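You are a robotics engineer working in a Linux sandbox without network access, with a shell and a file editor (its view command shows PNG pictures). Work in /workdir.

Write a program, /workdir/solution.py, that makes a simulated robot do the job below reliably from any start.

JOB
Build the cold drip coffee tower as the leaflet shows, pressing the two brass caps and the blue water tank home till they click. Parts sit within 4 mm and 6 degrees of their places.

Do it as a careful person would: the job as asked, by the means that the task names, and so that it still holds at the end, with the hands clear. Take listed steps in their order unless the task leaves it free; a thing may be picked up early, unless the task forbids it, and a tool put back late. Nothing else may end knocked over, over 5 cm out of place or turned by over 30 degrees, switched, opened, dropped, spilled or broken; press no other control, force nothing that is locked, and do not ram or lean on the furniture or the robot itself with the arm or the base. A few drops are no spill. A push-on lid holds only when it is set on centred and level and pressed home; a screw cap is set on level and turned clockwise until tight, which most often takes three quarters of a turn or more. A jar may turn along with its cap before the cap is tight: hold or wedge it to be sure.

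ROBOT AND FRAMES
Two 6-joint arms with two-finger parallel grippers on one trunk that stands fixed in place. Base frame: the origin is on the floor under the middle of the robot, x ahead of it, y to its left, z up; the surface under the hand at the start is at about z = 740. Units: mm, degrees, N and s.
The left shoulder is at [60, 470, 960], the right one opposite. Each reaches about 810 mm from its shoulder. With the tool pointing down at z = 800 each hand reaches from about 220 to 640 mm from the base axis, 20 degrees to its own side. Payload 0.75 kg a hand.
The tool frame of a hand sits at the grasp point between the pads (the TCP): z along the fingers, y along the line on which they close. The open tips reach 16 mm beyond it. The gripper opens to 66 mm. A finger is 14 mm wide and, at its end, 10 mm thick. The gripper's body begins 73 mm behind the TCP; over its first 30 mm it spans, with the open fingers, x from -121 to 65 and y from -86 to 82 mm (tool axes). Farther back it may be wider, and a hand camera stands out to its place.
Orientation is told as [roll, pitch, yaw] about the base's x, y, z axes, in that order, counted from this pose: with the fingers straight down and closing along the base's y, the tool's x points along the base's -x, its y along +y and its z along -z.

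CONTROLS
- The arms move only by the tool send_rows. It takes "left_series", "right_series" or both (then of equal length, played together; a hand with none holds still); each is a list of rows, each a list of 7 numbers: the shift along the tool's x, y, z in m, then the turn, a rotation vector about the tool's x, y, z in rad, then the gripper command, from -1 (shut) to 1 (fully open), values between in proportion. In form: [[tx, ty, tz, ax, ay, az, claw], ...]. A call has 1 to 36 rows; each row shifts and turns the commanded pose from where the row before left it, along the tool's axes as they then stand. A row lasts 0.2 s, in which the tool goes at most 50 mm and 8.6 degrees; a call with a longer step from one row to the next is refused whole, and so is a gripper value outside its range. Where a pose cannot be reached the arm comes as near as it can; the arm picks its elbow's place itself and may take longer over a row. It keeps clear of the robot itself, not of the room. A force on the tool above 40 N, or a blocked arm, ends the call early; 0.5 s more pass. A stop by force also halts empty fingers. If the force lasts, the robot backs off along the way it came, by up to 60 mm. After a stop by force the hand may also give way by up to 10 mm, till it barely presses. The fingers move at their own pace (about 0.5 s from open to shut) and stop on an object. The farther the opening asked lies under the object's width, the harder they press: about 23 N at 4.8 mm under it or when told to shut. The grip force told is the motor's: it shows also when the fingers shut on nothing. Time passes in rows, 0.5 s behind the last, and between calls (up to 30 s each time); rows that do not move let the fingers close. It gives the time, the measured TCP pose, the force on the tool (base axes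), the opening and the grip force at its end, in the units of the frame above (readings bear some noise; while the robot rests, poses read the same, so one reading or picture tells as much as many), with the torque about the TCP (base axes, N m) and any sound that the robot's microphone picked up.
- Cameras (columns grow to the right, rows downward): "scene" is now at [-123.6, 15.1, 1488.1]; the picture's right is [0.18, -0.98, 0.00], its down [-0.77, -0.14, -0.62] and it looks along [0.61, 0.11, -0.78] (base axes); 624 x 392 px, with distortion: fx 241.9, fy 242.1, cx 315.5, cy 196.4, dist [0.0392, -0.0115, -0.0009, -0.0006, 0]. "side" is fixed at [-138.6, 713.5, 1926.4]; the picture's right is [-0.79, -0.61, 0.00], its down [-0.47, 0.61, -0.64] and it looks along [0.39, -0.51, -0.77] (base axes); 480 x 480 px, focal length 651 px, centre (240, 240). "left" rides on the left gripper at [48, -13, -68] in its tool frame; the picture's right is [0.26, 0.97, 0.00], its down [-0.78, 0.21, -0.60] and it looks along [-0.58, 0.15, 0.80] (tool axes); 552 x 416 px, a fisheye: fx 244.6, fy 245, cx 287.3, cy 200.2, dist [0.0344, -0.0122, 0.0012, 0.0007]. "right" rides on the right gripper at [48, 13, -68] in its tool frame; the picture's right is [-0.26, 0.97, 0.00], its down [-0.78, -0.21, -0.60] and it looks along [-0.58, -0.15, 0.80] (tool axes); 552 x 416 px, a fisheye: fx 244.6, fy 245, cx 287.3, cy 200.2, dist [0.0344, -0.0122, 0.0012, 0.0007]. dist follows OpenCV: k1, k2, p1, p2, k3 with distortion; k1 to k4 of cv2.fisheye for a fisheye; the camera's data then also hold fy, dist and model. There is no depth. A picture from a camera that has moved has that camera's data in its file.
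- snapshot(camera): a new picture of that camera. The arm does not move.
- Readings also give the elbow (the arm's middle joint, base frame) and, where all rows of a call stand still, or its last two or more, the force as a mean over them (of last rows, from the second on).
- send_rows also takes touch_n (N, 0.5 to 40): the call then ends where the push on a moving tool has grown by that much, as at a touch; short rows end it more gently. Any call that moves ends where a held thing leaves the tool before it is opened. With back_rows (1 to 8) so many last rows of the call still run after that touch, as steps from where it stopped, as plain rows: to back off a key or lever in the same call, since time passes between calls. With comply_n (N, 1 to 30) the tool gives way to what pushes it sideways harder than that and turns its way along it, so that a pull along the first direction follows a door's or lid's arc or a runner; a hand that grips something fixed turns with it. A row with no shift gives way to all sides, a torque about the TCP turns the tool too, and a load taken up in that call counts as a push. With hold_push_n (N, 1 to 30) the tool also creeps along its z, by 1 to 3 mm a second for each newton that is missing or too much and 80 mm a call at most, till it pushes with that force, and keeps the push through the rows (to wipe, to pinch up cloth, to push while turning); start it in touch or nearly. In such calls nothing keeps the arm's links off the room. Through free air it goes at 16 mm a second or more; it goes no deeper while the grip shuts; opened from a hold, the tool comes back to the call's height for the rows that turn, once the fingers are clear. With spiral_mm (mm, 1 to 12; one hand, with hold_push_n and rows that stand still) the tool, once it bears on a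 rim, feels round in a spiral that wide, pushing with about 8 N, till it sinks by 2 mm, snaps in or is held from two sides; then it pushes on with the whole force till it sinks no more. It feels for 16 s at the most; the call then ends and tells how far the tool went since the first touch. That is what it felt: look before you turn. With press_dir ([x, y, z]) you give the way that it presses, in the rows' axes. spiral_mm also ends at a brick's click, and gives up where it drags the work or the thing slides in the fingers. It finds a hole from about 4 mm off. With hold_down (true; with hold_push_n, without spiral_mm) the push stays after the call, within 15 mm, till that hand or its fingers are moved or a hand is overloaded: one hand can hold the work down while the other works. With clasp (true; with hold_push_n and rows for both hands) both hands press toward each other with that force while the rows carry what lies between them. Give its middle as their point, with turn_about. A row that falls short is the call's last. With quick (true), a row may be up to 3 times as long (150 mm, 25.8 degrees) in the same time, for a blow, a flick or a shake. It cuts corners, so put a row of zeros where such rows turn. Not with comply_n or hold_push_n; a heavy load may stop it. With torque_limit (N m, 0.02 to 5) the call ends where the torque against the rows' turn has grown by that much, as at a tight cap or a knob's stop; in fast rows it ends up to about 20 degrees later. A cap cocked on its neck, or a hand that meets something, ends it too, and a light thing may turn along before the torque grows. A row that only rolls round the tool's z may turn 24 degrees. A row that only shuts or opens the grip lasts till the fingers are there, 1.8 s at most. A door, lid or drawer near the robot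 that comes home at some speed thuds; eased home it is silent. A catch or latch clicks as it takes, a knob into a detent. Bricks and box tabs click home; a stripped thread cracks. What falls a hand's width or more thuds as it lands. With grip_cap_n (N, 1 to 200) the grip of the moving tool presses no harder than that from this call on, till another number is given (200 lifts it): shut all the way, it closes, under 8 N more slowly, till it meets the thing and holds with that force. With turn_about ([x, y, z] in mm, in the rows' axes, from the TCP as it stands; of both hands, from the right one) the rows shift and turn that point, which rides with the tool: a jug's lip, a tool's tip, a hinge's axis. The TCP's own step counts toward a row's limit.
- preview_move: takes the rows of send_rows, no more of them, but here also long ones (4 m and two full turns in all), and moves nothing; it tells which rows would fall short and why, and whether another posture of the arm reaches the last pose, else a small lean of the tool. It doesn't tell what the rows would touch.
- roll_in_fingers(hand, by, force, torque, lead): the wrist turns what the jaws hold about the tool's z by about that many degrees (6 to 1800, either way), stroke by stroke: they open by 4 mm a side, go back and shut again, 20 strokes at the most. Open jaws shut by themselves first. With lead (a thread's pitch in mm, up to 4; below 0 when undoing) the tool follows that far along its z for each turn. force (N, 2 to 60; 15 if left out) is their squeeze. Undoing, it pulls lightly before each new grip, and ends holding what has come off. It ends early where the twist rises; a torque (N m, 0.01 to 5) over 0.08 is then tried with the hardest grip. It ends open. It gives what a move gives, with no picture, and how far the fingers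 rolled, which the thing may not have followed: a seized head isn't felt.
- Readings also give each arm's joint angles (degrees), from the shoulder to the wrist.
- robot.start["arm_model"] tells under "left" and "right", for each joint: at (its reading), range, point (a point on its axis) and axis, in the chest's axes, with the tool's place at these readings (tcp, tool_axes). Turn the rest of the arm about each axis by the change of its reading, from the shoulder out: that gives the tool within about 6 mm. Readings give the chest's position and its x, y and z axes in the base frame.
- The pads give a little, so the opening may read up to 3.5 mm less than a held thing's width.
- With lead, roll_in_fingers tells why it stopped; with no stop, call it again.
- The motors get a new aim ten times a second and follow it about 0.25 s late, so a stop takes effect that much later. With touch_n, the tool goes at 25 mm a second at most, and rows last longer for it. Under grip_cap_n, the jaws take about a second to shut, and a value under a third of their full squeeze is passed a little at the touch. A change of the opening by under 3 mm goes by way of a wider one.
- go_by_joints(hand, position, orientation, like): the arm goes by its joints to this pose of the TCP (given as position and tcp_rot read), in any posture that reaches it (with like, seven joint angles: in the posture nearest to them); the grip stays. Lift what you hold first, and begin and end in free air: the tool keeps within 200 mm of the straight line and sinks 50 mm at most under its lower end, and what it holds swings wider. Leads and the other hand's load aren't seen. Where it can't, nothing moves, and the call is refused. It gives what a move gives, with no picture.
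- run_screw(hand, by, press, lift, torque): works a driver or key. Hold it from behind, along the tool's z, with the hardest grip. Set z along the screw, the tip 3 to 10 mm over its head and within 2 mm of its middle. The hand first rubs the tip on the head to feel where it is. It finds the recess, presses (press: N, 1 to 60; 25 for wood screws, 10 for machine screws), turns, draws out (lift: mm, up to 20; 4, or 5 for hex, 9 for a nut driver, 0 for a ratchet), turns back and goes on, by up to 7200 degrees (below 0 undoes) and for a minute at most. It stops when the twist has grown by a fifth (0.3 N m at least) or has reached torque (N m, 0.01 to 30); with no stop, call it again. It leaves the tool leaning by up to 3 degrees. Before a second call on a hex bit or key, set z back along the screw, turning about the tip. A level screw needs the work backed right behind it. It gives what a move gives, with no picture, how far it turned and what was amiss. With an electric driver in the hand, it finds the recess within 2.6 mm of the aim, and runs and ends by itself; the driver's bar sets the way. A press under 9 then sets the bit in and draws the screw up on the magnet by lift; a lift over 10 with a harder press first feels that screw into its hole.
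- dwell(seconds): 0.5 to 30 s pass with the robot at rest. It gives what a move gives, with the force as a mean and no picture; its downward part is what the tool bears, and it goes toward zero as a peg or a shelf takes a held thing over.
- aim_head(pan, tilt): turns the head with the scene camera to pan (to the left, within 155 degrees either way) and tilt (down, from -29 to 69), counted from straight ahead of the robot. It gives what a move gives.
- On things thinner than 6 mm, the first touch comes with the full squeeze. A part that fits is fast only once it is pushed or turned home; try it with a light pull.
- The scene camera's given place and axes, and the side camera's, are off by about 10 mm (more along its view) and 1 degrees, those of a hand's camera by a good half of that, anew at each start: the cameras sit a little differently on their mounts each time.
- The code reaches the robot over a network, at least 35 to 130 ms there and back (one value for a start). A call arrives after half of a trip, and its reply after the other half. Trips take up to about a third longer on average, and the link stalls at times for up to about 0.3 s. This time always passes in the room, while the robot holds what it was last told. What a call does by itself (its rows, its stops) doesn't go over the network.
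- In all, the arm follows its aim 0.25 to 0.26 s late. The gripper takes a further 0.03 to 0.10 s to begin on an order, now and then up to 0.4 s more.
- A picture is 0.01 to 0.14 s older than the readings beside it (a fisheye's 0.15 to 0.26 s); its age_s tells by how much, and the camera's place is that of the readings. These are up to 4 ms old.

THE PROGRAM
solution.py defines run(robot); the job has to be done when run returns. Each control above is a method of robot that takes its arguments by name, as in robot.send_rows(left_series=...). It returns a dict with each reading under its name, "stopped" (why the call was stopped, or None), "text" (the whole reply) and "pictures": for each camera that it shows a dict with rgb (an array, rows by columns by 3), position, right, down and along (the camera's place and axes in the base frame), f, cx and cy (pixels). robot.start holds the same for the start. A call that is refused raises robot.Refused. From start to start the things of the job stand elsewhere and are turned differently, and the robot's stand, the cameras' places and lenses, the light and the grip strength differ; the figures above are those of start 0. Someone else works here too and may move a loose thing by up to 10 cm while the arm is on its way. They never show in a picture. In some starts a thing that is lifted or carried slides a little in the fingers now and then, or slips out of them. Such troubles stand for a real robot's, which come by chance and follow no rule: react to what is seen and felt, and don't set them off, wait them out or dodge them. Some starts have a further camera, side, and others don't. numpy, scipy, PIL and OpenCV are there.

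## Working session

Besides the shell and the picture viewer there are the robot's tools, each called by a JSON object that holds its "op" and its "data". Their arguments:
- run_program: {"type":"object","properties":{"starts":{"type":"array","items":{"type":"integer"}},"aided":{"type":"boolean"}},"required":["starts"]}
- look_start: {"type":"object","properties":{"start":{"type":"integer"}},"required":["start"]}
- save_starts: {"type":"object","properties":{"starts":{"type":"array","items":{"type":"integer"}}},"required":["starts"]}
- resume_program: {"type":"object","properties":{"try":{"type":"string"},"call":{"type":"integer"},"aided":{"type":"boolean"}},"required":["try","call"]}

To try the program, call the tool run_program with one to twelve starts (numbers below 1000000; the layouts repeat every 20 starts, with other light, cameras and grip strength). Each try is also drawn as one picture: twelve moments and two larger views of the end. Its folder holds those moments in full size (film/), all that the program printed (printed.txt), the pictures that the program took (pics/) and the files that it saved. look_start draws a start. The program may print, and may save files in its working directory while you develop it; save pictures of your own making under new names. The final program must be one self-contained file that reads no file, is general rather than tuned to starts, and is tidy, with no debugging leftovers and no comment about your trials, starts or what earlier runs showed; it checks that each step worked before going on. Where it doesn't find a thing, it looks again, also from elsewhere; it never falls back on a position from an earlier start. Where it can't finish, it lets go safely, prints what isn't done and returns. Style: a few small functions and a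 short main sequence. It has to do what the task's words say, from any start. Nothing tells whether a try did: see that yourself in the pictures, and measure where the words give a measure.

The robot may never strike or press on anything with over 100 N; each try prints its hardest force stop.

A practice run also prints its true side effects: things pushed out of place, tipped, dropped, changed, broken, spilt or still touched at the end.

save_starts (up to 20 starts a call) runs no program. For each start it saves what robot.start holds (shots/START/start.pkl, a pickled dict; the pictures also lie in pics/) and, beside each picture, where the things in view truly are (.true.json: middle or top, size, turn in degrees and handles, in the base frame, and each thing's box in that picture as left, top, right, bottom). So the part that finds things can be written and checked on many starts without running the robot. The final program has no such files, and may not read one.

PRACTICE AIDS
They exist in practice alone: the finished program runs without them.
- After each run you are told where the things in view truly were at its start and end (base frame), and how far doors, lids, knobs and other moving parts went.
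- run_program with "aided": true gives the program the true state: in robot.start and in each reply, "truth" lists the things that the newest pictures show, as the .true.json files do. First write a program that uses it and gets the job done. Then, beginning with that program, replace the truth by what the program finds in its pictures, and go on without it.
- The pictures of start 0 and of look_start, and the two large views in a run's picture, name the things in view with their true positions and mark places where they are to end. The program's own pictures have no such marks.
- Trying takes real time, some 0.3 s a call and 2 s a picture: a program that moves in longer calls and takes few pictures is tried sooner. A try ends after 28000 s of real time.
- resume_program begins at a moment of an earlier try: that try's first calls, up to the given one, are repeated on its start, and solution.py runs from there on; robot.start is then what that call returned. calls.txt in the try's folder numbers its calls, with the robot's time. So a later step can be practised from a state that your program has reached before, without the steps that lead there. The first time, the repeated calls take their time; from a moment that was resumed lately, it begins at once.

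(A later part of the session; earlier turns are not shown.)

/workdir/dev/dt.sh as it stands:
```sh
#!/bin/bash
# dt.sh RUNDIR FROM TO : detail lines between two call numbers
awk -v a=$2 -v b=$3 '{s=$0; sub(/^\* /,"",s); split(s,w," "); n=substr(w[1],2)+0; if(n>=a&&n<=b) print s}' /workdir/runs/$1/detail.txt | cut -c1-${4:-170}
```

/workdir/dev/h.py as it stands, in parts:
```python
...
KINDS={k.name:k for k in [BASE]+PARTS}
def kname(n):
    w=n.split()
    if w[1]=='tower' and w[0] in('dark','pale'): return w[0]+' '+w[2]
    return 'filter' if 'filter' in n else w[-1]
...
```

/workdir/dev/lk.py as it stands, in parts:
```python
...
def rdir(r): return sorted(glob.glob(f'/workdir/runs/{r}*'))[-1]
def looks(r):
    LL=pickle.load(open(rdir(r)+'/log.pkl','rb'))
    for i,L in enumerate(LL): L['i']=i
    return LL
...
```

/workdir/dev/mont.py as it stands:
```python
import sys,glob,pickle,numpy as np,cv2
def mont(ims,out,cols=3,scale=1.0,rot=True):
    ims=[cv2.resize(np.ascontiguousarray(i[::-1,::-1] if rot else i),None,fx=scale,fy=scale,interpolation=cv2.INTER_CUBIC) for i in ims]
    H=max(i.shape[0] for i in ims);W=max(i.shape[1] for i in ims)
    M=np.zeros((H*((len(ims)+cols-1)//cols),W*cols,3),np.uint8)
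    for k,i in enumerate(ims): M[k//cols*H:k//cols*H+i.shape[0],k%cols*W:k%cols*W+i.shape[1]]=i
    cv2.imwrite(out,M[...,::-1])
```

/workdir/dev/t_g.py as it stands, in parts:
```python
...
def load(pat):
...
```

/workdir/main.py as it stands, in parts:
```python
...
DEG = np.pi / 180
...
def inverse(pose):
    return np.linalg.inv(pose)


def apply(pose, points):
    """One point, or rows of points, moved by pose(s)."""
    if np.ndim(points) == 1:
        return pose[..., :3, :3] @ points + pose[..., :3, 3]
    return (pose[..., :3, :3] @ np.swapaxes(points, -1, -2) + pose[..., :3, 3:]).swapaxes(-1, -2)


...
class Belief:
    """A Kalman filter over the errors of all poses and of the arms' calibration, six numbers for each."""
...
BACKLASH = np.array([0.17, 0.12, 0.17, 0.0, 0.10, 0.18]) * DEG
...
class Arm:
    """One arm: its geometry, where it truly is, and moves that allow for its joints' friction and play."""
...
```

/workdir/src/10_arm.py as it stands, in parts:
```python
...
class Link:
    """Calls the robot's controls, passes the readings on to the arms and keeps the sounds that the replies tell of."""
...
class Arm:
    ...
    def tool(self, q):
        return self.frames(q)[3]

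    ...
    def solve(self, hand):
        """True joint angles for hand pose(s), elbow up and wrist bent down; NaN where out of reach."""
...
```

```bash
cd /workdir/dev; ./dt.sh 042_start313 60 125 170 | grep -v "come_over" | head -26; ./dt.sh 042_start313 228 252 170 | grep -v "come_over" | head -16
```

```text
c61 L27 seat r j0.0/0.0 beaker 0.68/751 d0.2/0.2 e[1.9 -4.4 0.8] lean 0.4/0 foot 20 off [-0.1 1.1 0.8] mis 1.1 op 55.0 F[2. -1. 12.]
c65 L28 check r j2.3/0.3 beaker 0.66/537 d0.8/0.2 e[1.6 -4.8 -0.2] lean 0.3/0 foot 20 off [0.2 0.8 -0.2] mis 0.8
c66 L29 check l j0.2/0.0 beaker 0.42/327 d0.2/0.0 e[1.7 -4.7 -0.1] lean 0.3/0 foot 20 off [0.3 0.9 -0.1] mis 0.9
c66 == dark post t127.6 cpu25
c66 take dark post left cost 4.9 at [566.8 264.6 752.] lean 0 hand tilt 44/44
c74 L32 grip l j2.8/0.3 dark post 0.86/313 d0.9/0.0 e[7.7 -4.3 0.4] lean 0.0/0 foot 12 rel [-1.9 -0.6 0.9] [0.2 0.2 -0.1] op 43.0 F[2. -1. 2.]
c77 L33 take l j1.8/0.3 dark post 0.88/307 d3.4/1.1 e[7.2 -6.2 -2.1] lean 1.4/1 foot 62 rel [-3.1 0.2 0.3] [0.4 -0.3 0.3] op 19.2 F[2. -1. -5.]
c81 L34 change_view l j1.5/0.1 dark post 0.82/296 d3.2/0.5 e[2.3 -5.3 -0.2] lean 0.3/1 foot 58 off [-1.9 2.4 38.3] mis 3.0 op 19.2 F[-1. -1. 3.]
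c82 L35 change_view r j3.8/0.7 dark post 0.85/146 d0.5/0.3 e[2. -5.4 -0.4] lean 0.0/1 foot 58 off [-1.8 2.1 38.1] mis 2.8
c85 L36 line_up l j0.7/0.1 dark post 0.79/295 d0.6/0.3 e[2.5 -5.2 0.3] lean 0.3/1 foot 44 off [0.5 0.1 24.8] mis 0.5 op 19.2 F[-1. 2. 3.]
c86 L37 line_up r j0.6/0.1 dark post 0.85/149 d0.3/0.3 e[2.6 -5.2 0.3] lean 0.2/0 foot 44 off [0.6 -0.1 24.8] mis 0.6
c88 L38 enter l j0.4/0.0 dark post 0.76/299 d0.2/0.1 e[2.3 -5.7 -0.] lean 0.5/1 foot 35 off [-0.4 0.9 15.5] mis 1.0 op 19.2 F[1. 0. 6.]
c91 L39 change_view l j4.2/0.3 dark post 0.81/288 d4.4/0.3 e[2.9 -6.1 -0.9] lean 0.7/1 foot 56 off [-3. 1.5 34.6] mis 3.4 op 19.2 F[2. -2. -6.]
c92 L40 change_view r j1.6/0.2 dark post 0.87/141 d1.5/0.4 e[2. -5.8 -0.1] lean 0.4/1 foot 56 off [-2.1 0.7 35.4] mis 2.2
c96 L41 line_up l j0.5/0.2 dark post 0.74/294 d0.3/0.4 e[2.8 -6.6 5.4] lean 0.4/0 foot 40 off [0.3 0.6 24.9] mis 0.7 op 19.2 F[2. -2. 4.]
c97 L42 line_up r j0.3/0.1 dark post 0.47/148 d0.5/0.2 e[2.5 -6.6 5.4] lean 0.3/0 foot 40 off [0.7 0.5 24.9] mis 0.8
c99 L43 enter l j0.7/0.2 dark post 0.75/297 d0.3/0.3 e[1.7 -6.6 4.6] lean 1.0/1 foot 26 off [-0.7 1.2 11.1] mis 1.4 op 19.2 F[3. -3. 3.]
c101 L44 seat l j0.3/0.1 dark post 0.75/306 d1.1/0.5 e[2.3 -6.5 3.9] lean 1.1/1 foot 20 off [-1.4 2.3 4.4] mis 2.8 op 19.2 F[-3. 3. 8.]
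c104 L45 change_view l j1.4/0.3 dark post 0.78/306 d1.1/0.5 e[1.3 -5.9 0.1] lean 0.3/1 foot 49 off [-3.1 0.9 28.6] mis 3.2 op 19.2 F[1. -1. -5.]
c105 L46 change_view r j0.7/0.1 dark post 0.75/143 d0.7/0.2 e[1.8 -5.8 -0.5] lean 0.3/1 foot 49 off [-3.5 0.7 29.] mis 3.5
c109 L47 line_up l j1.4/0.3 dark post 0.75/310 d1.2/0.1 e[2.2 -5.9 4.8] lean 0.1/1 foot 37 off [0. -0.1 22.3] mis 0.1 op 19.2 F[1. -2. 3.]
c110 L48 line_up r j0.4/0.1 dark post 0.46/144 d0.6/0.1 e[1.8 -5.8 5.] lean 0.2/1 foot 37 off [0.5 -0.3 22.5] mis 0.6
c112 L49 enter l j0.2/0.2 dark post 0.74/311 d0.4/0.2 e[2. -5.4 4.6] lean 0.7/1 foot 29 off [-0.8 1.1 14.1] mis 1.4 op 19.2 F[3. -5. 4.]
c114 L50 seat l j0.1/0.1 dark post 0.76/316 d0.7/0.4 e[1.4 -5.8 4.5] lean 0.7/1 foot 20 off [-1. 1.5 5.] mis 1.8 op 19.2 F[-10. 12. 8.]
c117 L51 change_view l j1.5/0.3 dark post 0.81/316 d1.1/0.4 e[1.6 -5.4 -0.1] lean 0.6/1 foot 47 off [-1.9 0.3 27.4] mis 2.0 op 19.2 F[0. -1. -5.]
c118 L52 change_view r j0.5/0.1 dark post 0.81/147 d1.0/0.4 e[1.1 -5.1 0.1] lean 0.9/1 foot 47 off [-1.2 -0.3 27.6] mis 1.2
c229 L106 change_view l j0.8/0.2 dark post 0.85/274 d0.7/0.2 e[1.1 -6.1 0.5] lean 0.4/1 foot 50 off [-3.9 0.6 31.] mis 3.9 op 19.2 F[4. -3. -4.]
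c230 L107 change_view r j0.5/0.1 dark post 0.78/136 d0.5/0.0 e[0.7 -5.7 0.8] lean 0.4/1 foot 51 off [-3.6 0.2 31.3] mis 3.6
c230 PRINT dark post: it does not go in
c232 L108 recover l j0.1/0.0 dark post 0.84/278 d0.1/0.0 e[1.3 -5.8 0.3] lean 0.8/1 foot 94 op 19.2 F[1. 0. -6.]
c237 L109 change_view l j1.2/0.2 dark post 0.85/303 d3.7/0.7 e[2. -2.8 0.3] lean 1.3/2 foot 30 off [-3.3 1.9 30.8] mis 4.1 op 19.2 F[-1. 1. 2.]
c238 L110 change_view r j1.2/0.3 dark post 0.69/102 d1.4/0.1 e[3.1 -1.8 0.] lean 1.3/2 foot 30 off [-4. 3. 30.6] mis 5.3
c241 L111 line_up l j0.1/0.0 dark post 0.86/299 d0.3/0.2 e[2.5 -2.1 -0.] lean 0.5/1 foot 22 off [-0.3 0.8 21.5] mis 0.8 op 19.2 F[-0. -3. 2.]
c242 L112 line_up r j0.4/0.1 dark post 0.71/97 d0.1/0.1 e[2.6 -2.1 -0.] lean 0.5/1 foot 22 off [-0.3 0.8 21.5] mis 0.9
c244 L113 enter l j0.1/0.0 dark post 0.86/294 d0.1/0.0 e[3.6 -1.4 -0.1] lean 0.7/1 foot 9 off [-1.2 0.9 9.4] mis 1.5 op 19.2 F[-2. 2. 3.]
c246 L114 seat l j0.1/0.0 dark post 0.85/298 d0.2/0.1 e[3.2 -2. -0.8] lean 1.4/2 foot 0 off [-4.6 -0.4 -0.3] mis 5.0 op 19.2 F[-5. 10. 9.]
c250 L115 check l j1.8/0.1 dark post 0.84/221 d1.1/0.7 e[2.7 -3.3 -0.2] lean 1.5/0 foot 0 off [-5.5 -1.1 -0.7] mis 6.0 op 43.3 F[-0. -0. -5.]
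c251 L116 check r j0.4/0.0 dark post 0.80/104 d0.6/0.1 e[3. -2.8 -0.2] lean 1.5/0 foot 0 off [-6. -0.8 -0.7] mis 6.6
c251 take dark post right cost 0.0 at [313.2 65.8 739.3] lean 2 hand tilt 12/11
```

```bash
cd /workdir/dev; ./dt.sh 042_start303 85 160 170 | grep -v "come_over\|change_view\|line_up r" | head -20; ./dt.sh 042_start303 236 252 170 | grep -v "come_over" | tail -5
```

```text
c88 L36 check l j0.5/0.2 beaker 0.73/551 d4.5/1.0 e[1.5 4.8 -1.2] lean 1.3/0 foot 20 off [0.1 0.6 -1.2] mis 0.9
c89 L37 check r j0.0/0.0 beaker 0.27/392 d0.0/0.0 e[1.5 4.8 -1.2] lean 1.3/0 foot 20 off [0.1 0.6 -1.2] mis 0.9
c89 == dark post t193.5 cpu28
c89 take dark post left cost 8.0 at [579.7 374.6 751.9] lean 0 hand tilt 52/52
c99 L41 grip l j2.2/0.2 dark post 0.84/394 d0.7/0.0 e[1.4 4.4 0.5] lean 0.0/0 foot 12 rel [-3.4 -0.4 -1.2] [-0.1 0.2 0.2] op 43.0 F[-0. 0. 4.]
c102 L42 take l j1.6/0.2 dark post 0.82/333 d1.9/0.4 e[1.2 4.4 -2.5] lean 0.7/0 foot 61 rel [-3.1 -0. -3.1] [-0.2 0.3 0.3] op 19.4 F[-0. -0. -6.]
c111 L45 line_up l j0.0/0.0 dark post 0.77/347 d0.2/0.1 e[2.7 3.4 0.1] lean 0.1/0 foot 36 off [1.6 0.3 16.6] mis 1.6 op 19.4 F[8. -9. 2.]
c116 L47 line_up l j0.2/0.0 dark post 0.72/352 d0.7/0.4 e[2.8 3.2 0.3] lean 0.4/0 foot 41 off [-1. 0.4 21.8] mis 1.1 op 19.4 F[4. -4. 2.]
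c121 L49 line_up l j0.8/0.1 dark post 0.78/352 d1.0/0.3 e[2.5 2.7 1.6] lean 0.1/0 foot 39 off [0.4 -1.4 20.1] mis 1.5 op 19.4 F[-9. 13. 2.]
c126 L51 line_up l j0.5/0.1 dark post 0.77/350 d0.6/0.1 e[2.6 3.4 0.4] lean 0.2/0 foot 43 off [-0.6 0.7 23.9] mis 0.9 op 19.4 F[-1. 1. 3.]
c129 L53 enter l j0.2/0.0 dark post 0.75/344 d0.4/0.2 e[3.2 2.5 0.4] lean 0.3/1 foot 35 off [-1.7 0. 15.9] mis 1.7 op 19.4 F[-5. 7. 7.]
c137 L56 line_up l j1.3/0.1 dark post 0.71/331 d1.4/0.0 e[2.8 3.1 1.] lean 0.1/0 foot 41 off [1. -0.7 22.5] mis 1.3 op 19.4 F[-7. 10. 3.]
c142 L58 line_up l j0.2/0.0 dark post 0.73/344 d0.2/0.1 e[3.1 2.9 0.9] lean 0.1/0 foot 43 off [-0.9 0.3 23.4] mis 0.9 op 19.4 F[-8. 11. 4.]
c145 L60 enter l j1.5/0.2 dark post 0.78/356 d1.9/0.4 e[3.8 2.9 2.1] lean 0.4/1 foot 36 off [-2.1 -0.7 17.6] mis 2.2 op 19.4 F[-5. 7. 6.]
c151 L63 line_up l j1.3/0.1 dark post 0.75/338 d1.4/0.2 e[2.9 2.2 1.8] lean 0.3/1 foot 41 off [0.5 -0.6 22.3] mis 0.8 op 19.4 F[-10. 13. 3.]
c154 L65 enter l j1.6/0.2 dark post 0.80/356 d2.1/0.4 e[3.8 2.2 2.1] lean 0.6/0 foot 37 off [-2.4 -1.6 18.6] mis 2.9 op 19.4 F[2. -0. 5.]
c160 L68 line_up l j1.4/0.1 dark post 0.76/333 d1.4/0.1 e[2.6 2.8 1.3] lean 0.1/0 foot 40 off [0.4 -1.1 21.8] mis 1.2 op 19.4 F[-3. 4. 3.]
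c247 L110 seat l j0.2/0.0 dark post 0.82/349 d0.2/0.2 e[2.9 2.6 0.6] lean 0.2/0 foot 20 off [-1.3 -0.2 1.] mis 1.3 op 19.7 F[-4. 6. 5.]
c251 L111 check l j1.6/0.2 dark post 0.82/253 d0.9/0.2 e[2.7 1.8 0.6] lean 0.7/0 foot 20 off [-2.6 -1.1 0.1] mis 2.8 op 43.3 F[10. -12. -6.]
c252 L112 check r j0.1/0.0 dark post 0.76/145 d0.5/0.3 e[2.8 2. 0.9] lean 0.4/0 foot 20 off [-2.2 -1.1 0.4] mis 2.4
c252 == dark post t436.9 cpu43
c252 take dark post left cost 0.2 at [552.1 323.2 752.2] lean 0 hand tilt 14/14
```

```bash
cd /workdir/dev; export OPENBLAS_NUM_THREADS=1; python3 - <<'EOF'
from lk import *
LL=looks('042_start313')
E=pickle.load(open(rdir('042_start313')+'/events.pkl','rb'))
class Rb: start=E['start']
a=Arm(Link(Rb),'left',Belief())
for L in LL[33:66]:
    if L['h']!='left': continue
    k,p=L['things'][L['focus']][:2]; c=apply(p,[0,0,59.5]); t=min((t for t in L['truth'] if 'post' in t['name']),key=lambda t:norm(t['centre']-c))
    print(L['i'],L['fn'],L['ways'].astype(int),'read',np.round(L['read']/DEG,2),'true-readTCP',t['centre']-a.tool(L['read'])[:3,3],'e',c-t['centre'],'lead',(L['command']-L['read'])/DEG)
EOF
cat ../src/20_picture.py | sed -n 60,172p
```

```text
33 take [ 1 -1 -1  1  1 -1] read [ -5.8  46.3  64.4 -46.9  81.2 109.1] true-readTCP [ -5.   -4.9 -19.3] e [ 7.2 -6.2 -2.1] lead [ 0.  -2.9 -1.  -0.   0.4 -0.1]
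34 change_view [ 1  1  1  1 -1 -1] read [-52.   56.6  44.1   2.9  37.3  -6.2] true-readTCP [ -4.6  -9.3 -12.3] e [ 2.3 -5.3 -0.2] lead [ 0.1 -1.   0.2  0.1 -0.4 -0.2]
36 line_up [ 1  1  1  1 -1 -1] read [-51.9  56.5  47.1   2.6  34.5  -5.6] true-readTCP [ -5.4 -10.  -12.8] e [ 2.5 -5.2  0.3] lead [ 0.2 -0.4 -0.2  0.1 -0.5 -0.4]
38 enter [ 1  1  1  1 -1 -1] read [-51.8  57.2  47.6   2.7  32.9  -5.7] true-readTCP [ -5.3  -9.6 -12.2] e [ 2.3 -5.7 -0. ] lead [ 0.1 -0.2  0.1  0.2 -0.7 -0.4]
39 change_view [ 1 -1 -1 -1  1  1] read [-51.8  55.9  46.4   2.9  35.1  -5.8] true-readTCP [ -4.8  -9.4 -12.5] e [ 2.9 -6.1 -0.9] lead [ 0.2 -3.1 -0.8 -0.4  0.1  0.7]
41 line_up [ 1  1  1  1 -1 -1] read [-51.9  56.8  47.4   2.7  34.   -6.2] true-readTCP [ -5.3  -9.4 -13.1] e [ 2.8 -6.6  5.4] lead [ 0.2 -0.5  0.4  0.3 -0.9 -0.3]
43 enter [ 1  1  1  1 -1 -1] read [-51.8  58.   47.9   3.2  32.   -7.1] true-readTCP [ -4.9  -9.4 -12.6] e [ 1.7 -6.6  4.6] lead [ 0.1 -0.5  0.4  0.  -0.5  0.3]
44 seat [ 1  1  1  1 -1 -1] read [-51.9  58.6  48.1   3.9  30.4  -7.9] true-readTCP [ -6.1  -9.3 -11.9] e [ 2.3 -6.5  3.9] lead [ 0.3  0.1  0.3 -0.2 -0.7  0.2]
45 change_view [ 1 -1 -1 -1  1  1] read [-51.8  56.8  46.1   3.6  34.3  -7.3] true-readTCP [ -4.6  -8.6 -12.8] e [ 1.3 -5.9  0.1] lead [ 0.2 -3.6 -0.1 -0.2 -0.4  0.3]
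47 line_up [ 1  1  1  1 -1 -1] read [-51.8  56.9  47.9   2.6  32.8  -6. ] true-readTCP [ -5.4  -9.  -12.9] e [ 2.2 -5.9  4.8] lead [ 0.1 -0.7  0.6  0.7 -0.8 -0.7]
49 enter [ 1  1  1  1 -1 -1] read [-51.8  57.7  48.3   3.   31.2  -6.8] true-readTCP [ -5.8  -9.7 -12.2] e [ 2.  -5.4  4.6] lead [ 0.1 -0.3  0.1  0.2 -0.3  0.1]
50 seat [ 1  1  1  1 -1 -1] read [-51.8  58.6  48.3   3.4  30.   -7.5] true-readTCP [ -5.6  -9.2 -12.1] e [ 1.4 -5.8  4.5] lead [ 0.2  0.1  0.4  0.3 -1.2 -0.1]
51 change_view [ 1 -1 -1 -1  1  1] read [-51.8  56.6  47.    3.3  33.4  -6.9] true-readTCP [ -5.2  -9.  -12.2] e [ 1.6 -5.4 -0.1] lead [ 0.2 -3.4 -0.8 -0.3  0.1  0.2]
53 line_up [ 1  1  1  1 -1 -1] read [-51.9  56.5  49.2   3.2  30.8  -6.6] true-readTCP [ -5.7  -9.2 -12.6] e [ 2.3 -6.2  5.8] lead [ 0.1 -0.7  0.5  0.6 -0.8 -0.6]
55 enter [ 1  1  1  1 -1 -1] read [-51.8  57.6  49.5   3.3  29.4  -6.7] true-readTCP [ -5.4  -9.5 -12.7] e [ 1.6 -6.1  6.2] lead [ 0.1 -0.5  0.4  0.6 -0.8 -0.8]
56 seat [ 1  1  1  1 -1 -1] read [-51.8  58.3  49.5   3.5  28.2  -7. ] true-readTCP [ -5.6  -9.7 -11.9] e [ 1.5 -5.9  5.3] lead [ 0.1  0.1  0.4  0.5 -1.  -0.4]
57 change_view [ 1 -1 -1 -1  1  1] read [-51.8  56.   48.4   3.7  31.3  -7. ] true-readTCP [ -5.4  -9.  -12.4] e [ 1.3 -5.5  0.8] lead [ 0.2 -3.2 -0.9 -0.6  0.2  0.9]
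59 line_up [ 1  1  1  1 -1 -1] read [-51.9  55.4  52.1   3.8  27.6  -7.5] true-readTCP [ -6.3 -10.  -12.2] e [ 3.5 -5.8  6.1] lead [ 0.1 -0.3 -0.4  0.4  0.2 -0.1]
61 enter [ 1  1  1  1 -1 -1] read [-51.8  56.5  52.1   4.2  26.4  -7.8] true-readTCP [ -6.3  -9.6 -12.3] e [ 3.5 -6.4  6.1] lead [ 0.1 -0.3  0.2  0.3 -0.6 -0.3]
62 seat [ 1  1  1  1 -1 -1] read [-51.9  57.4  52.1   4.8  25.   -8.4] true-readTCP [ -6.5  -9.6 -11.7] e [ 3.  -6.3  5.3] lead [ 0.1  0.2  0.1  0.2 -0.7 -0.1]
63 change_view [ 1 -1 -1 -1  1  1] read [-51.8  55.1  50.3   3.8  28.5  -7.2] true-readTCP [ -5.2  -9.2 -11.7] e [ 1.4 -5.9  0.2] lead [ 0.1 -3.3 -0.   0.3 -0.3 -0.1]
65 line_up [ 1  1  1  1 -1 -1] read [-51.8  55.1  53.    4.1  26.5  -7.3] true-readTCP [ -5.6  -9.5 -12.5] e [ 2.  -6.6  6.3] lead [ 0.1 -0.6  0.4  0.6 -0.9 -0.6]
        return offsets[best[1]] + np.clip(between, -1, 1) / 4, peaks[best] ** 2 / (peaks[best] ** 2 + 0.015 ** 2)


def pairs(numbers):
    return np.ascontiguousarray(numbers, np.complex64)[..., None].view(np.float32)


def pick(image, pixels, how=cv2.INTER_NEAREST):
    values = cv2.remap(image, pairs(np.atleast_2d(pixels)), None, how, borderMode=cv2.BORDER_REPLICATE)
    return values.reshape(pixels.shape + image.shape[2:])


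def hidden(points, eye, shape, grow):
    """Which points the shape hides from eye, all in its own axes."""
    rays, to, covered = points - eye, shape.balls[:, :3] - eye, np.zeros(len(points), bool)
    near = (to ** 2).sum(1) - np.maximum(rays @ to.T, 0) ** 2 / (rays ** 2).sum(1, keepdims=True) < (shape.balls[:, 3] + 3) ** 2
    for k in np.flatnonzero(near.any(0)):
        covered[near[:, k]] |= shape.hulls[k].hides(points[near[:, k]], eye, grow)
    return covered


def visible_outline(picture, shape, pose, screens):
    """The shape's outline, less what it and the screens hide. Poses are told from the camera."""
    eye = inverse(pose)[:3, 3]
    points, ways = shape.outline(eye, 3 * norm(shape.balls[:, :3] - eye, axis=1).mean() / picture.f)
    keep = picture.shows(picture.project(apply(pose, points))) & ~hidden(points, eye, shape, -0.2)
    for screen, place in screens if keep.any() else ():
        back = inverse(place)
        keep[keep] = ~hidden(apply(back @ pose, points[keep]), back[:3, 3], screen, 1.0)
    return points[keep], ways[keep]


def pixel_slopes(picture, pose, points):
    """How the points' pixels move with each of the six twists of the pose."""
    moved = picture.project(apply(pose @ SMALL_TWISTS, points))
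    return (moved[:6] - moved[6]).T / 1e-4


@dataclass
class Fit:
    """A shape's pose as fitted in a picture, how much of its outline bears it out, and what that tells."""
    pose: np.ndarray = None
    support: float = 0.0
    count: int = 0
    information: np.ndarray = None
    pull: np.ndarray = None

    @property
    def good(self):
        return self.support > 0.35 and self.count > 20

    @property
    def evidence(self):
        return (self.support - 0.2) * self.count


def roughly_align(picture, shape, pose, cov, screens, reach):
    """Tries many poses within cov, up to some pixels away. Returns the one best borne out by edges, and its outline."""
    while True:
        outline = visible_outline(picture, shape, pose, screens)
        if len(outline[0]) < 12:
            return pose, outline
        some = RANDOM.permutation(len(outline[0]))[:160]
        points, ways = outline[0][some], outline[1][some]
        pixels, normals = picture.lines(apply(pose, points), ways @ pose[:3, :3].T)
        slopes = pixel_slopes(picture, pose, points)
        leash = (slopes.conj().T @ slopes).real / len(points) / reach ** 2
        near = cov @ inverse(np.eye(6) + leash @ cov)
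        sizes, axes = np.linalg.eigh((near + near.T) / 2)
        root = axes * np.sqrt(np.maximum(sizes, 0))
        swings = np.sqrt(np.maximum(np.linalg.eigvalsh(root.T @ leash @ root), 0)) * reach
        if swings.max() < 0.6:
            return pose, outline
        blur = int(np.clip(round(swings.max() / 4), 0, 4))
        draws = np.float32(RANDOM.normal(size=(int(min(np.prod(1 + 2.5 * swings / (1 + blur)) * 8, 5000)), 6))) * 1.3
        draws[0] = 0
        scores = picture.support(np.complex64(pixels) + draws @ np.complex64(slopes @ root).T, np.complex64(normals), blur).mean(1)
        best = np.argmax(scores * np.exp(-0.01 * (draws ** 2).sum(1)))
        pose, reach = pose @ twist(root @ draws[best]), min(reach, swings.max()) / 2.5


def outline_bias(pose, points):
    """Covariance of the error that blur and an inexact shape leave in a fitted pose, however many points are used."""
    middle = points.mean(0)
    ray, size = middle - inverse(pose)[:3, 3], norm(points - middle, axis=1).mean()
    blur = 0.1 + 0.001 * norm(ray)
    root = np.c_[adjoint(shift(*middle)) * spread(blur, 3 * blur / size / DEG), np.r_[ray * 2 * blur / size, 0, 0, 0]]
    return root @ root.T


def track(picture, shape, expected, cov, screens, guess=None, reach=12):
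    """Fits a shape's outline to the picture's edges, near a pose that is expected with covariance cov."""
    pose, (points, ways) = roughly_align(picture, shape, expected if guess is None else guess, cov, screens, reach)
    if len(points) < 12:
        return Fit(pose)
    for band in (3, 2.5, 2, 1.5):
        pixels, normals = picture.lines(apply(pose, points), ways @ pose[:3, :3].T)
        offsets, clarity = picture.nearest_edges(pixels, normals, band)
        slopes = (pixel_slopes(picture, pose, points) * normals.conj()[:, None]).real
        step = untwist(inverse(expected) @ pose)
        offsets = offsets + slopes @ step
        variance = 0.4 ** 2 + (0.25 * picture.f / norm(apply(pose, points), axis=1)) ** 2
        for _ in range(4):
            weights = clarity / (1 + ((offsets - slopes @ step) / (0.4 * band)) ** 2)
            trust = weights / variance / (1 + weights.sum() / 30)
            information, pull = slopes.T @ (trust[:, None] * slopes), slopes.T @ (trust * offsets)
            step = cov @ np.linalg.solve(np.eye(6) + information @ cov, pull)
        pose = expected @ twist(step)
    pixels, normals = picture.lines(apply(pose, points), ways @ pose[:3, :3].T)
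    discount = inverse(np.eye(6) + information @ outline_bias(pose, points))
    return Fit(pose, picture.support(pixels, normals).mean(), len(points), discount @ information, discount @ pull)
```

```bash
cd /workdir/dev; export OPENBLAS_NUM_THREADS=1; cat > t_b.py <<'EOF'
from lk import *
np.set_printoptions(precision=2,suppress=True,linewidth=200)
from h import kname
def rob(X,y,s=.6,lam=1e-1):
    w=np.ones(len(y))
    for _ in range(20):
        A=(X.T*w)@X+lam*np.eye(X.shape[1]); c=np.linalg.solve(A,(X.T*w)@y); w=1/(1+((y-X@c)/(2*s))**2)
    return c,s*np.sqrt(np.diag(np.linalg.inv(A)))
D=[]
for d in sorted(glob.glob('/workdir/runs/04[02]*')):
    r=d.split('/')[-1]; LL=looks(r); E=pickle.load(open(d+'/events.pkl','rb'))
    class Rb: start=E['start']
    arms={n:Arm(Link(Rb),n,Belief()) for n in('left','right')}; p=None
    for L in LL:
        if L['focus'] is None: continue
        k,P,_,held=L['things'][L['focus']][:4]
        if not held:
            if L['fn'] in('come_over','check'): p=None
            continue
        c=apply(P,[0,0,KINDS[k].height/2]); T=[t for t in L['truth'] if kname(t['name'])==k]
        if not T: continue
        t=min(T,key=lambda t:norm(t['centre']-c)); a=arms[L['h']]; cur=dict(L=L,t=np.array(t['centre']),c=c)
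        if p is not None and p['L']['h']==L['h'] and L['fn'] not in('seat','work_in') and p['L']['fn'] not in ('seat','work_in') and norm(L['read']-p['L']['read'])<15*DEG:
            A=p['L']; own=apply(inverse(a.tool(A['q'])),p['c']); pred=apply(a.tool(A['q']+L['read']-A['read']),own)-p['c']
            J=(apply(a.tool(A['q']+1e-5*np.eye(6)),own)-p['c']).T/1e-5*DEG
            D.append(dict(r=r,h=L['h'],y=cur['t']-p['t']-pred,J=J,dw=L['ways']-A['ways'],l1=(L['command']-L['read'])/DEG,l0=(A['command']-A['read'])/DEG,fn=L['fn'],q=A['q']))
        p=cur
pickle.dump(D,open('/tmp/bl.pkl','wb')); print(len(D))
y=np.concatenate([d['y'] for d in D]); mad=lambda r:1.48*np.median(np.abs(r))
W=np.vstack([-d['J']*d['dw'] for d in D]); Ld=np.vstack([-d['J']*(d['l1']-d['l0']) for d in D]); S=np.vstack([-d['J']*(np.tanh(d['l1']/.2)-np.tanh(d['l0']/.2)) for d in D])
print('none',y.std(),mad(y),'old',(y-W@BACKLASH/DEG).std(),mad(y-W@BACKLASH/DEG))
for name,X in(('ways',W),('lead',Ld),('sign',S),('ways+lead',np.c_[W,Ld])):
    c,s=rob(X,y); print(name,c,'+-',s.max(),(y-X@c).std().round(2),mad(y-X@c).round(2))
for key in sorted({(d['r'],d['h']) for d in D}):
    m=np.repeat([(d['r'],d['h'])==key for d in D],3); c,s=rob(W[m][:,1:3].sum(1,keepdims=True),y[m]); print(key[0][-3:],key[1][0],m.sum()//3,c,s,end=' | ')
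EOF
python3 t_b.py
```

```text
1093
none 0.4755595764484047 0.47099833516168016 old 0.8480596815117227 0.5223978508399619
ways [ 0.  -0.   0.  -0.  -0.  -0.3] +- 1.8973665961010275 0.48 0.47
lead [-0. -0. -0.  0. -0. -0.] +- 0.5199016279692956 0.48 0.47
sign [-0.  0.  0.  0. -0. -0.] +- 0.2458182113025664 0.47 0.47
ways+lead [ 0.  -0.   0.  -0.  -0.  -0.3 -0.  -0.  -0.   0.  -0.   0. ] +- 1.8973665961010275 0.47 0.47
278 l 16 [0.] [0.] | 278 r 21 [0.] [0.] | 280 l 22 [0.] [1.9] | 280 r 24 [-0.] [0.] | 281 l 20 [-0.] [0.] | 281 r 23 [-0.] [0.] | 284 l 13 [0.] [1.9] | 284 r 29 [0.] [0.] | 285 l 17 [0.] [0.] | 285 r 32 [0.] [0.] | 286 l 26 [0.] [0.] | 286 r 30 [0.] [0.] | 289 l 15 [0.] [1.9] | 289 r 34 [0.] [0.] | 290 l 21 [0.] [1.9] | 290 r 16 [-0.] [0.] | 291 l 16 [0.] [1.9] | 291 r 24 [0.] [0.] | 294 l 24 [-0.] [0.] | 294 r 51 [-0.] [0.] | 302 l 17 [0.] [1.9] | 302 r 29 [0.] [0.] | 303 l 57 [-0.] [0.] | 303 r 21 [0.] [0.] | 306 l 31 [0.] [0.] | 306 r 16 [0.] [0.] | 307 l 26 [0.] [0.] | 307 r 25 [0.] [0.] | 308 l 24 [0.] [0.] | 308 r 24 [0.] [0.] | 312 l 18 [0.] [0.] | 312 r 17 [0.] [0.] | 313 l 49 [-0.] [0.] | 313 r 21 [0.] [0.] | 314 l 25 [0.] [1.9] | 314 r 37 [-0.] [0.] | 315 l 12 [0.] [1.9] | 315 r 19 [-0.] [0.] | 316 l 27 [0.] [1.9] | 316 r 30 [0.] [0.] | 317 l 22 [0.] [1.9] | 317 r 30 [-0.] [0.] | 319 l 19 [0.] [1.9] | 319 r 23 [0.] [0.] | 
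```

```bash
cd /workdir; ls; ls src; wc -l src/*.py main.py
```

```text
__pycache__
build.py
dev
main.py
pics
runs
shots
solution.py
src
src_020
src_023
src_028
src_033
src_037
src_040
start0
tr.py
v
00_head.py
05_belief.py
08_shapes.py
10_arm.py
15_kinds.py
20_picture.py
25_find.py
30_plan.py
40_bench.py
50_job.py
    93 src/00_head.py
    60 src/05_belief.py
   105 src/08_shapes.py
   264 src/10_arm.py
   105 src/15_kinds.py
   172 src/20_picture.py
   177 src/25_find.py
   205 src/30_plan.py
   203 src/40_bench.py
   426 src/50_job.py
  1828 main.py
  3638 total
```

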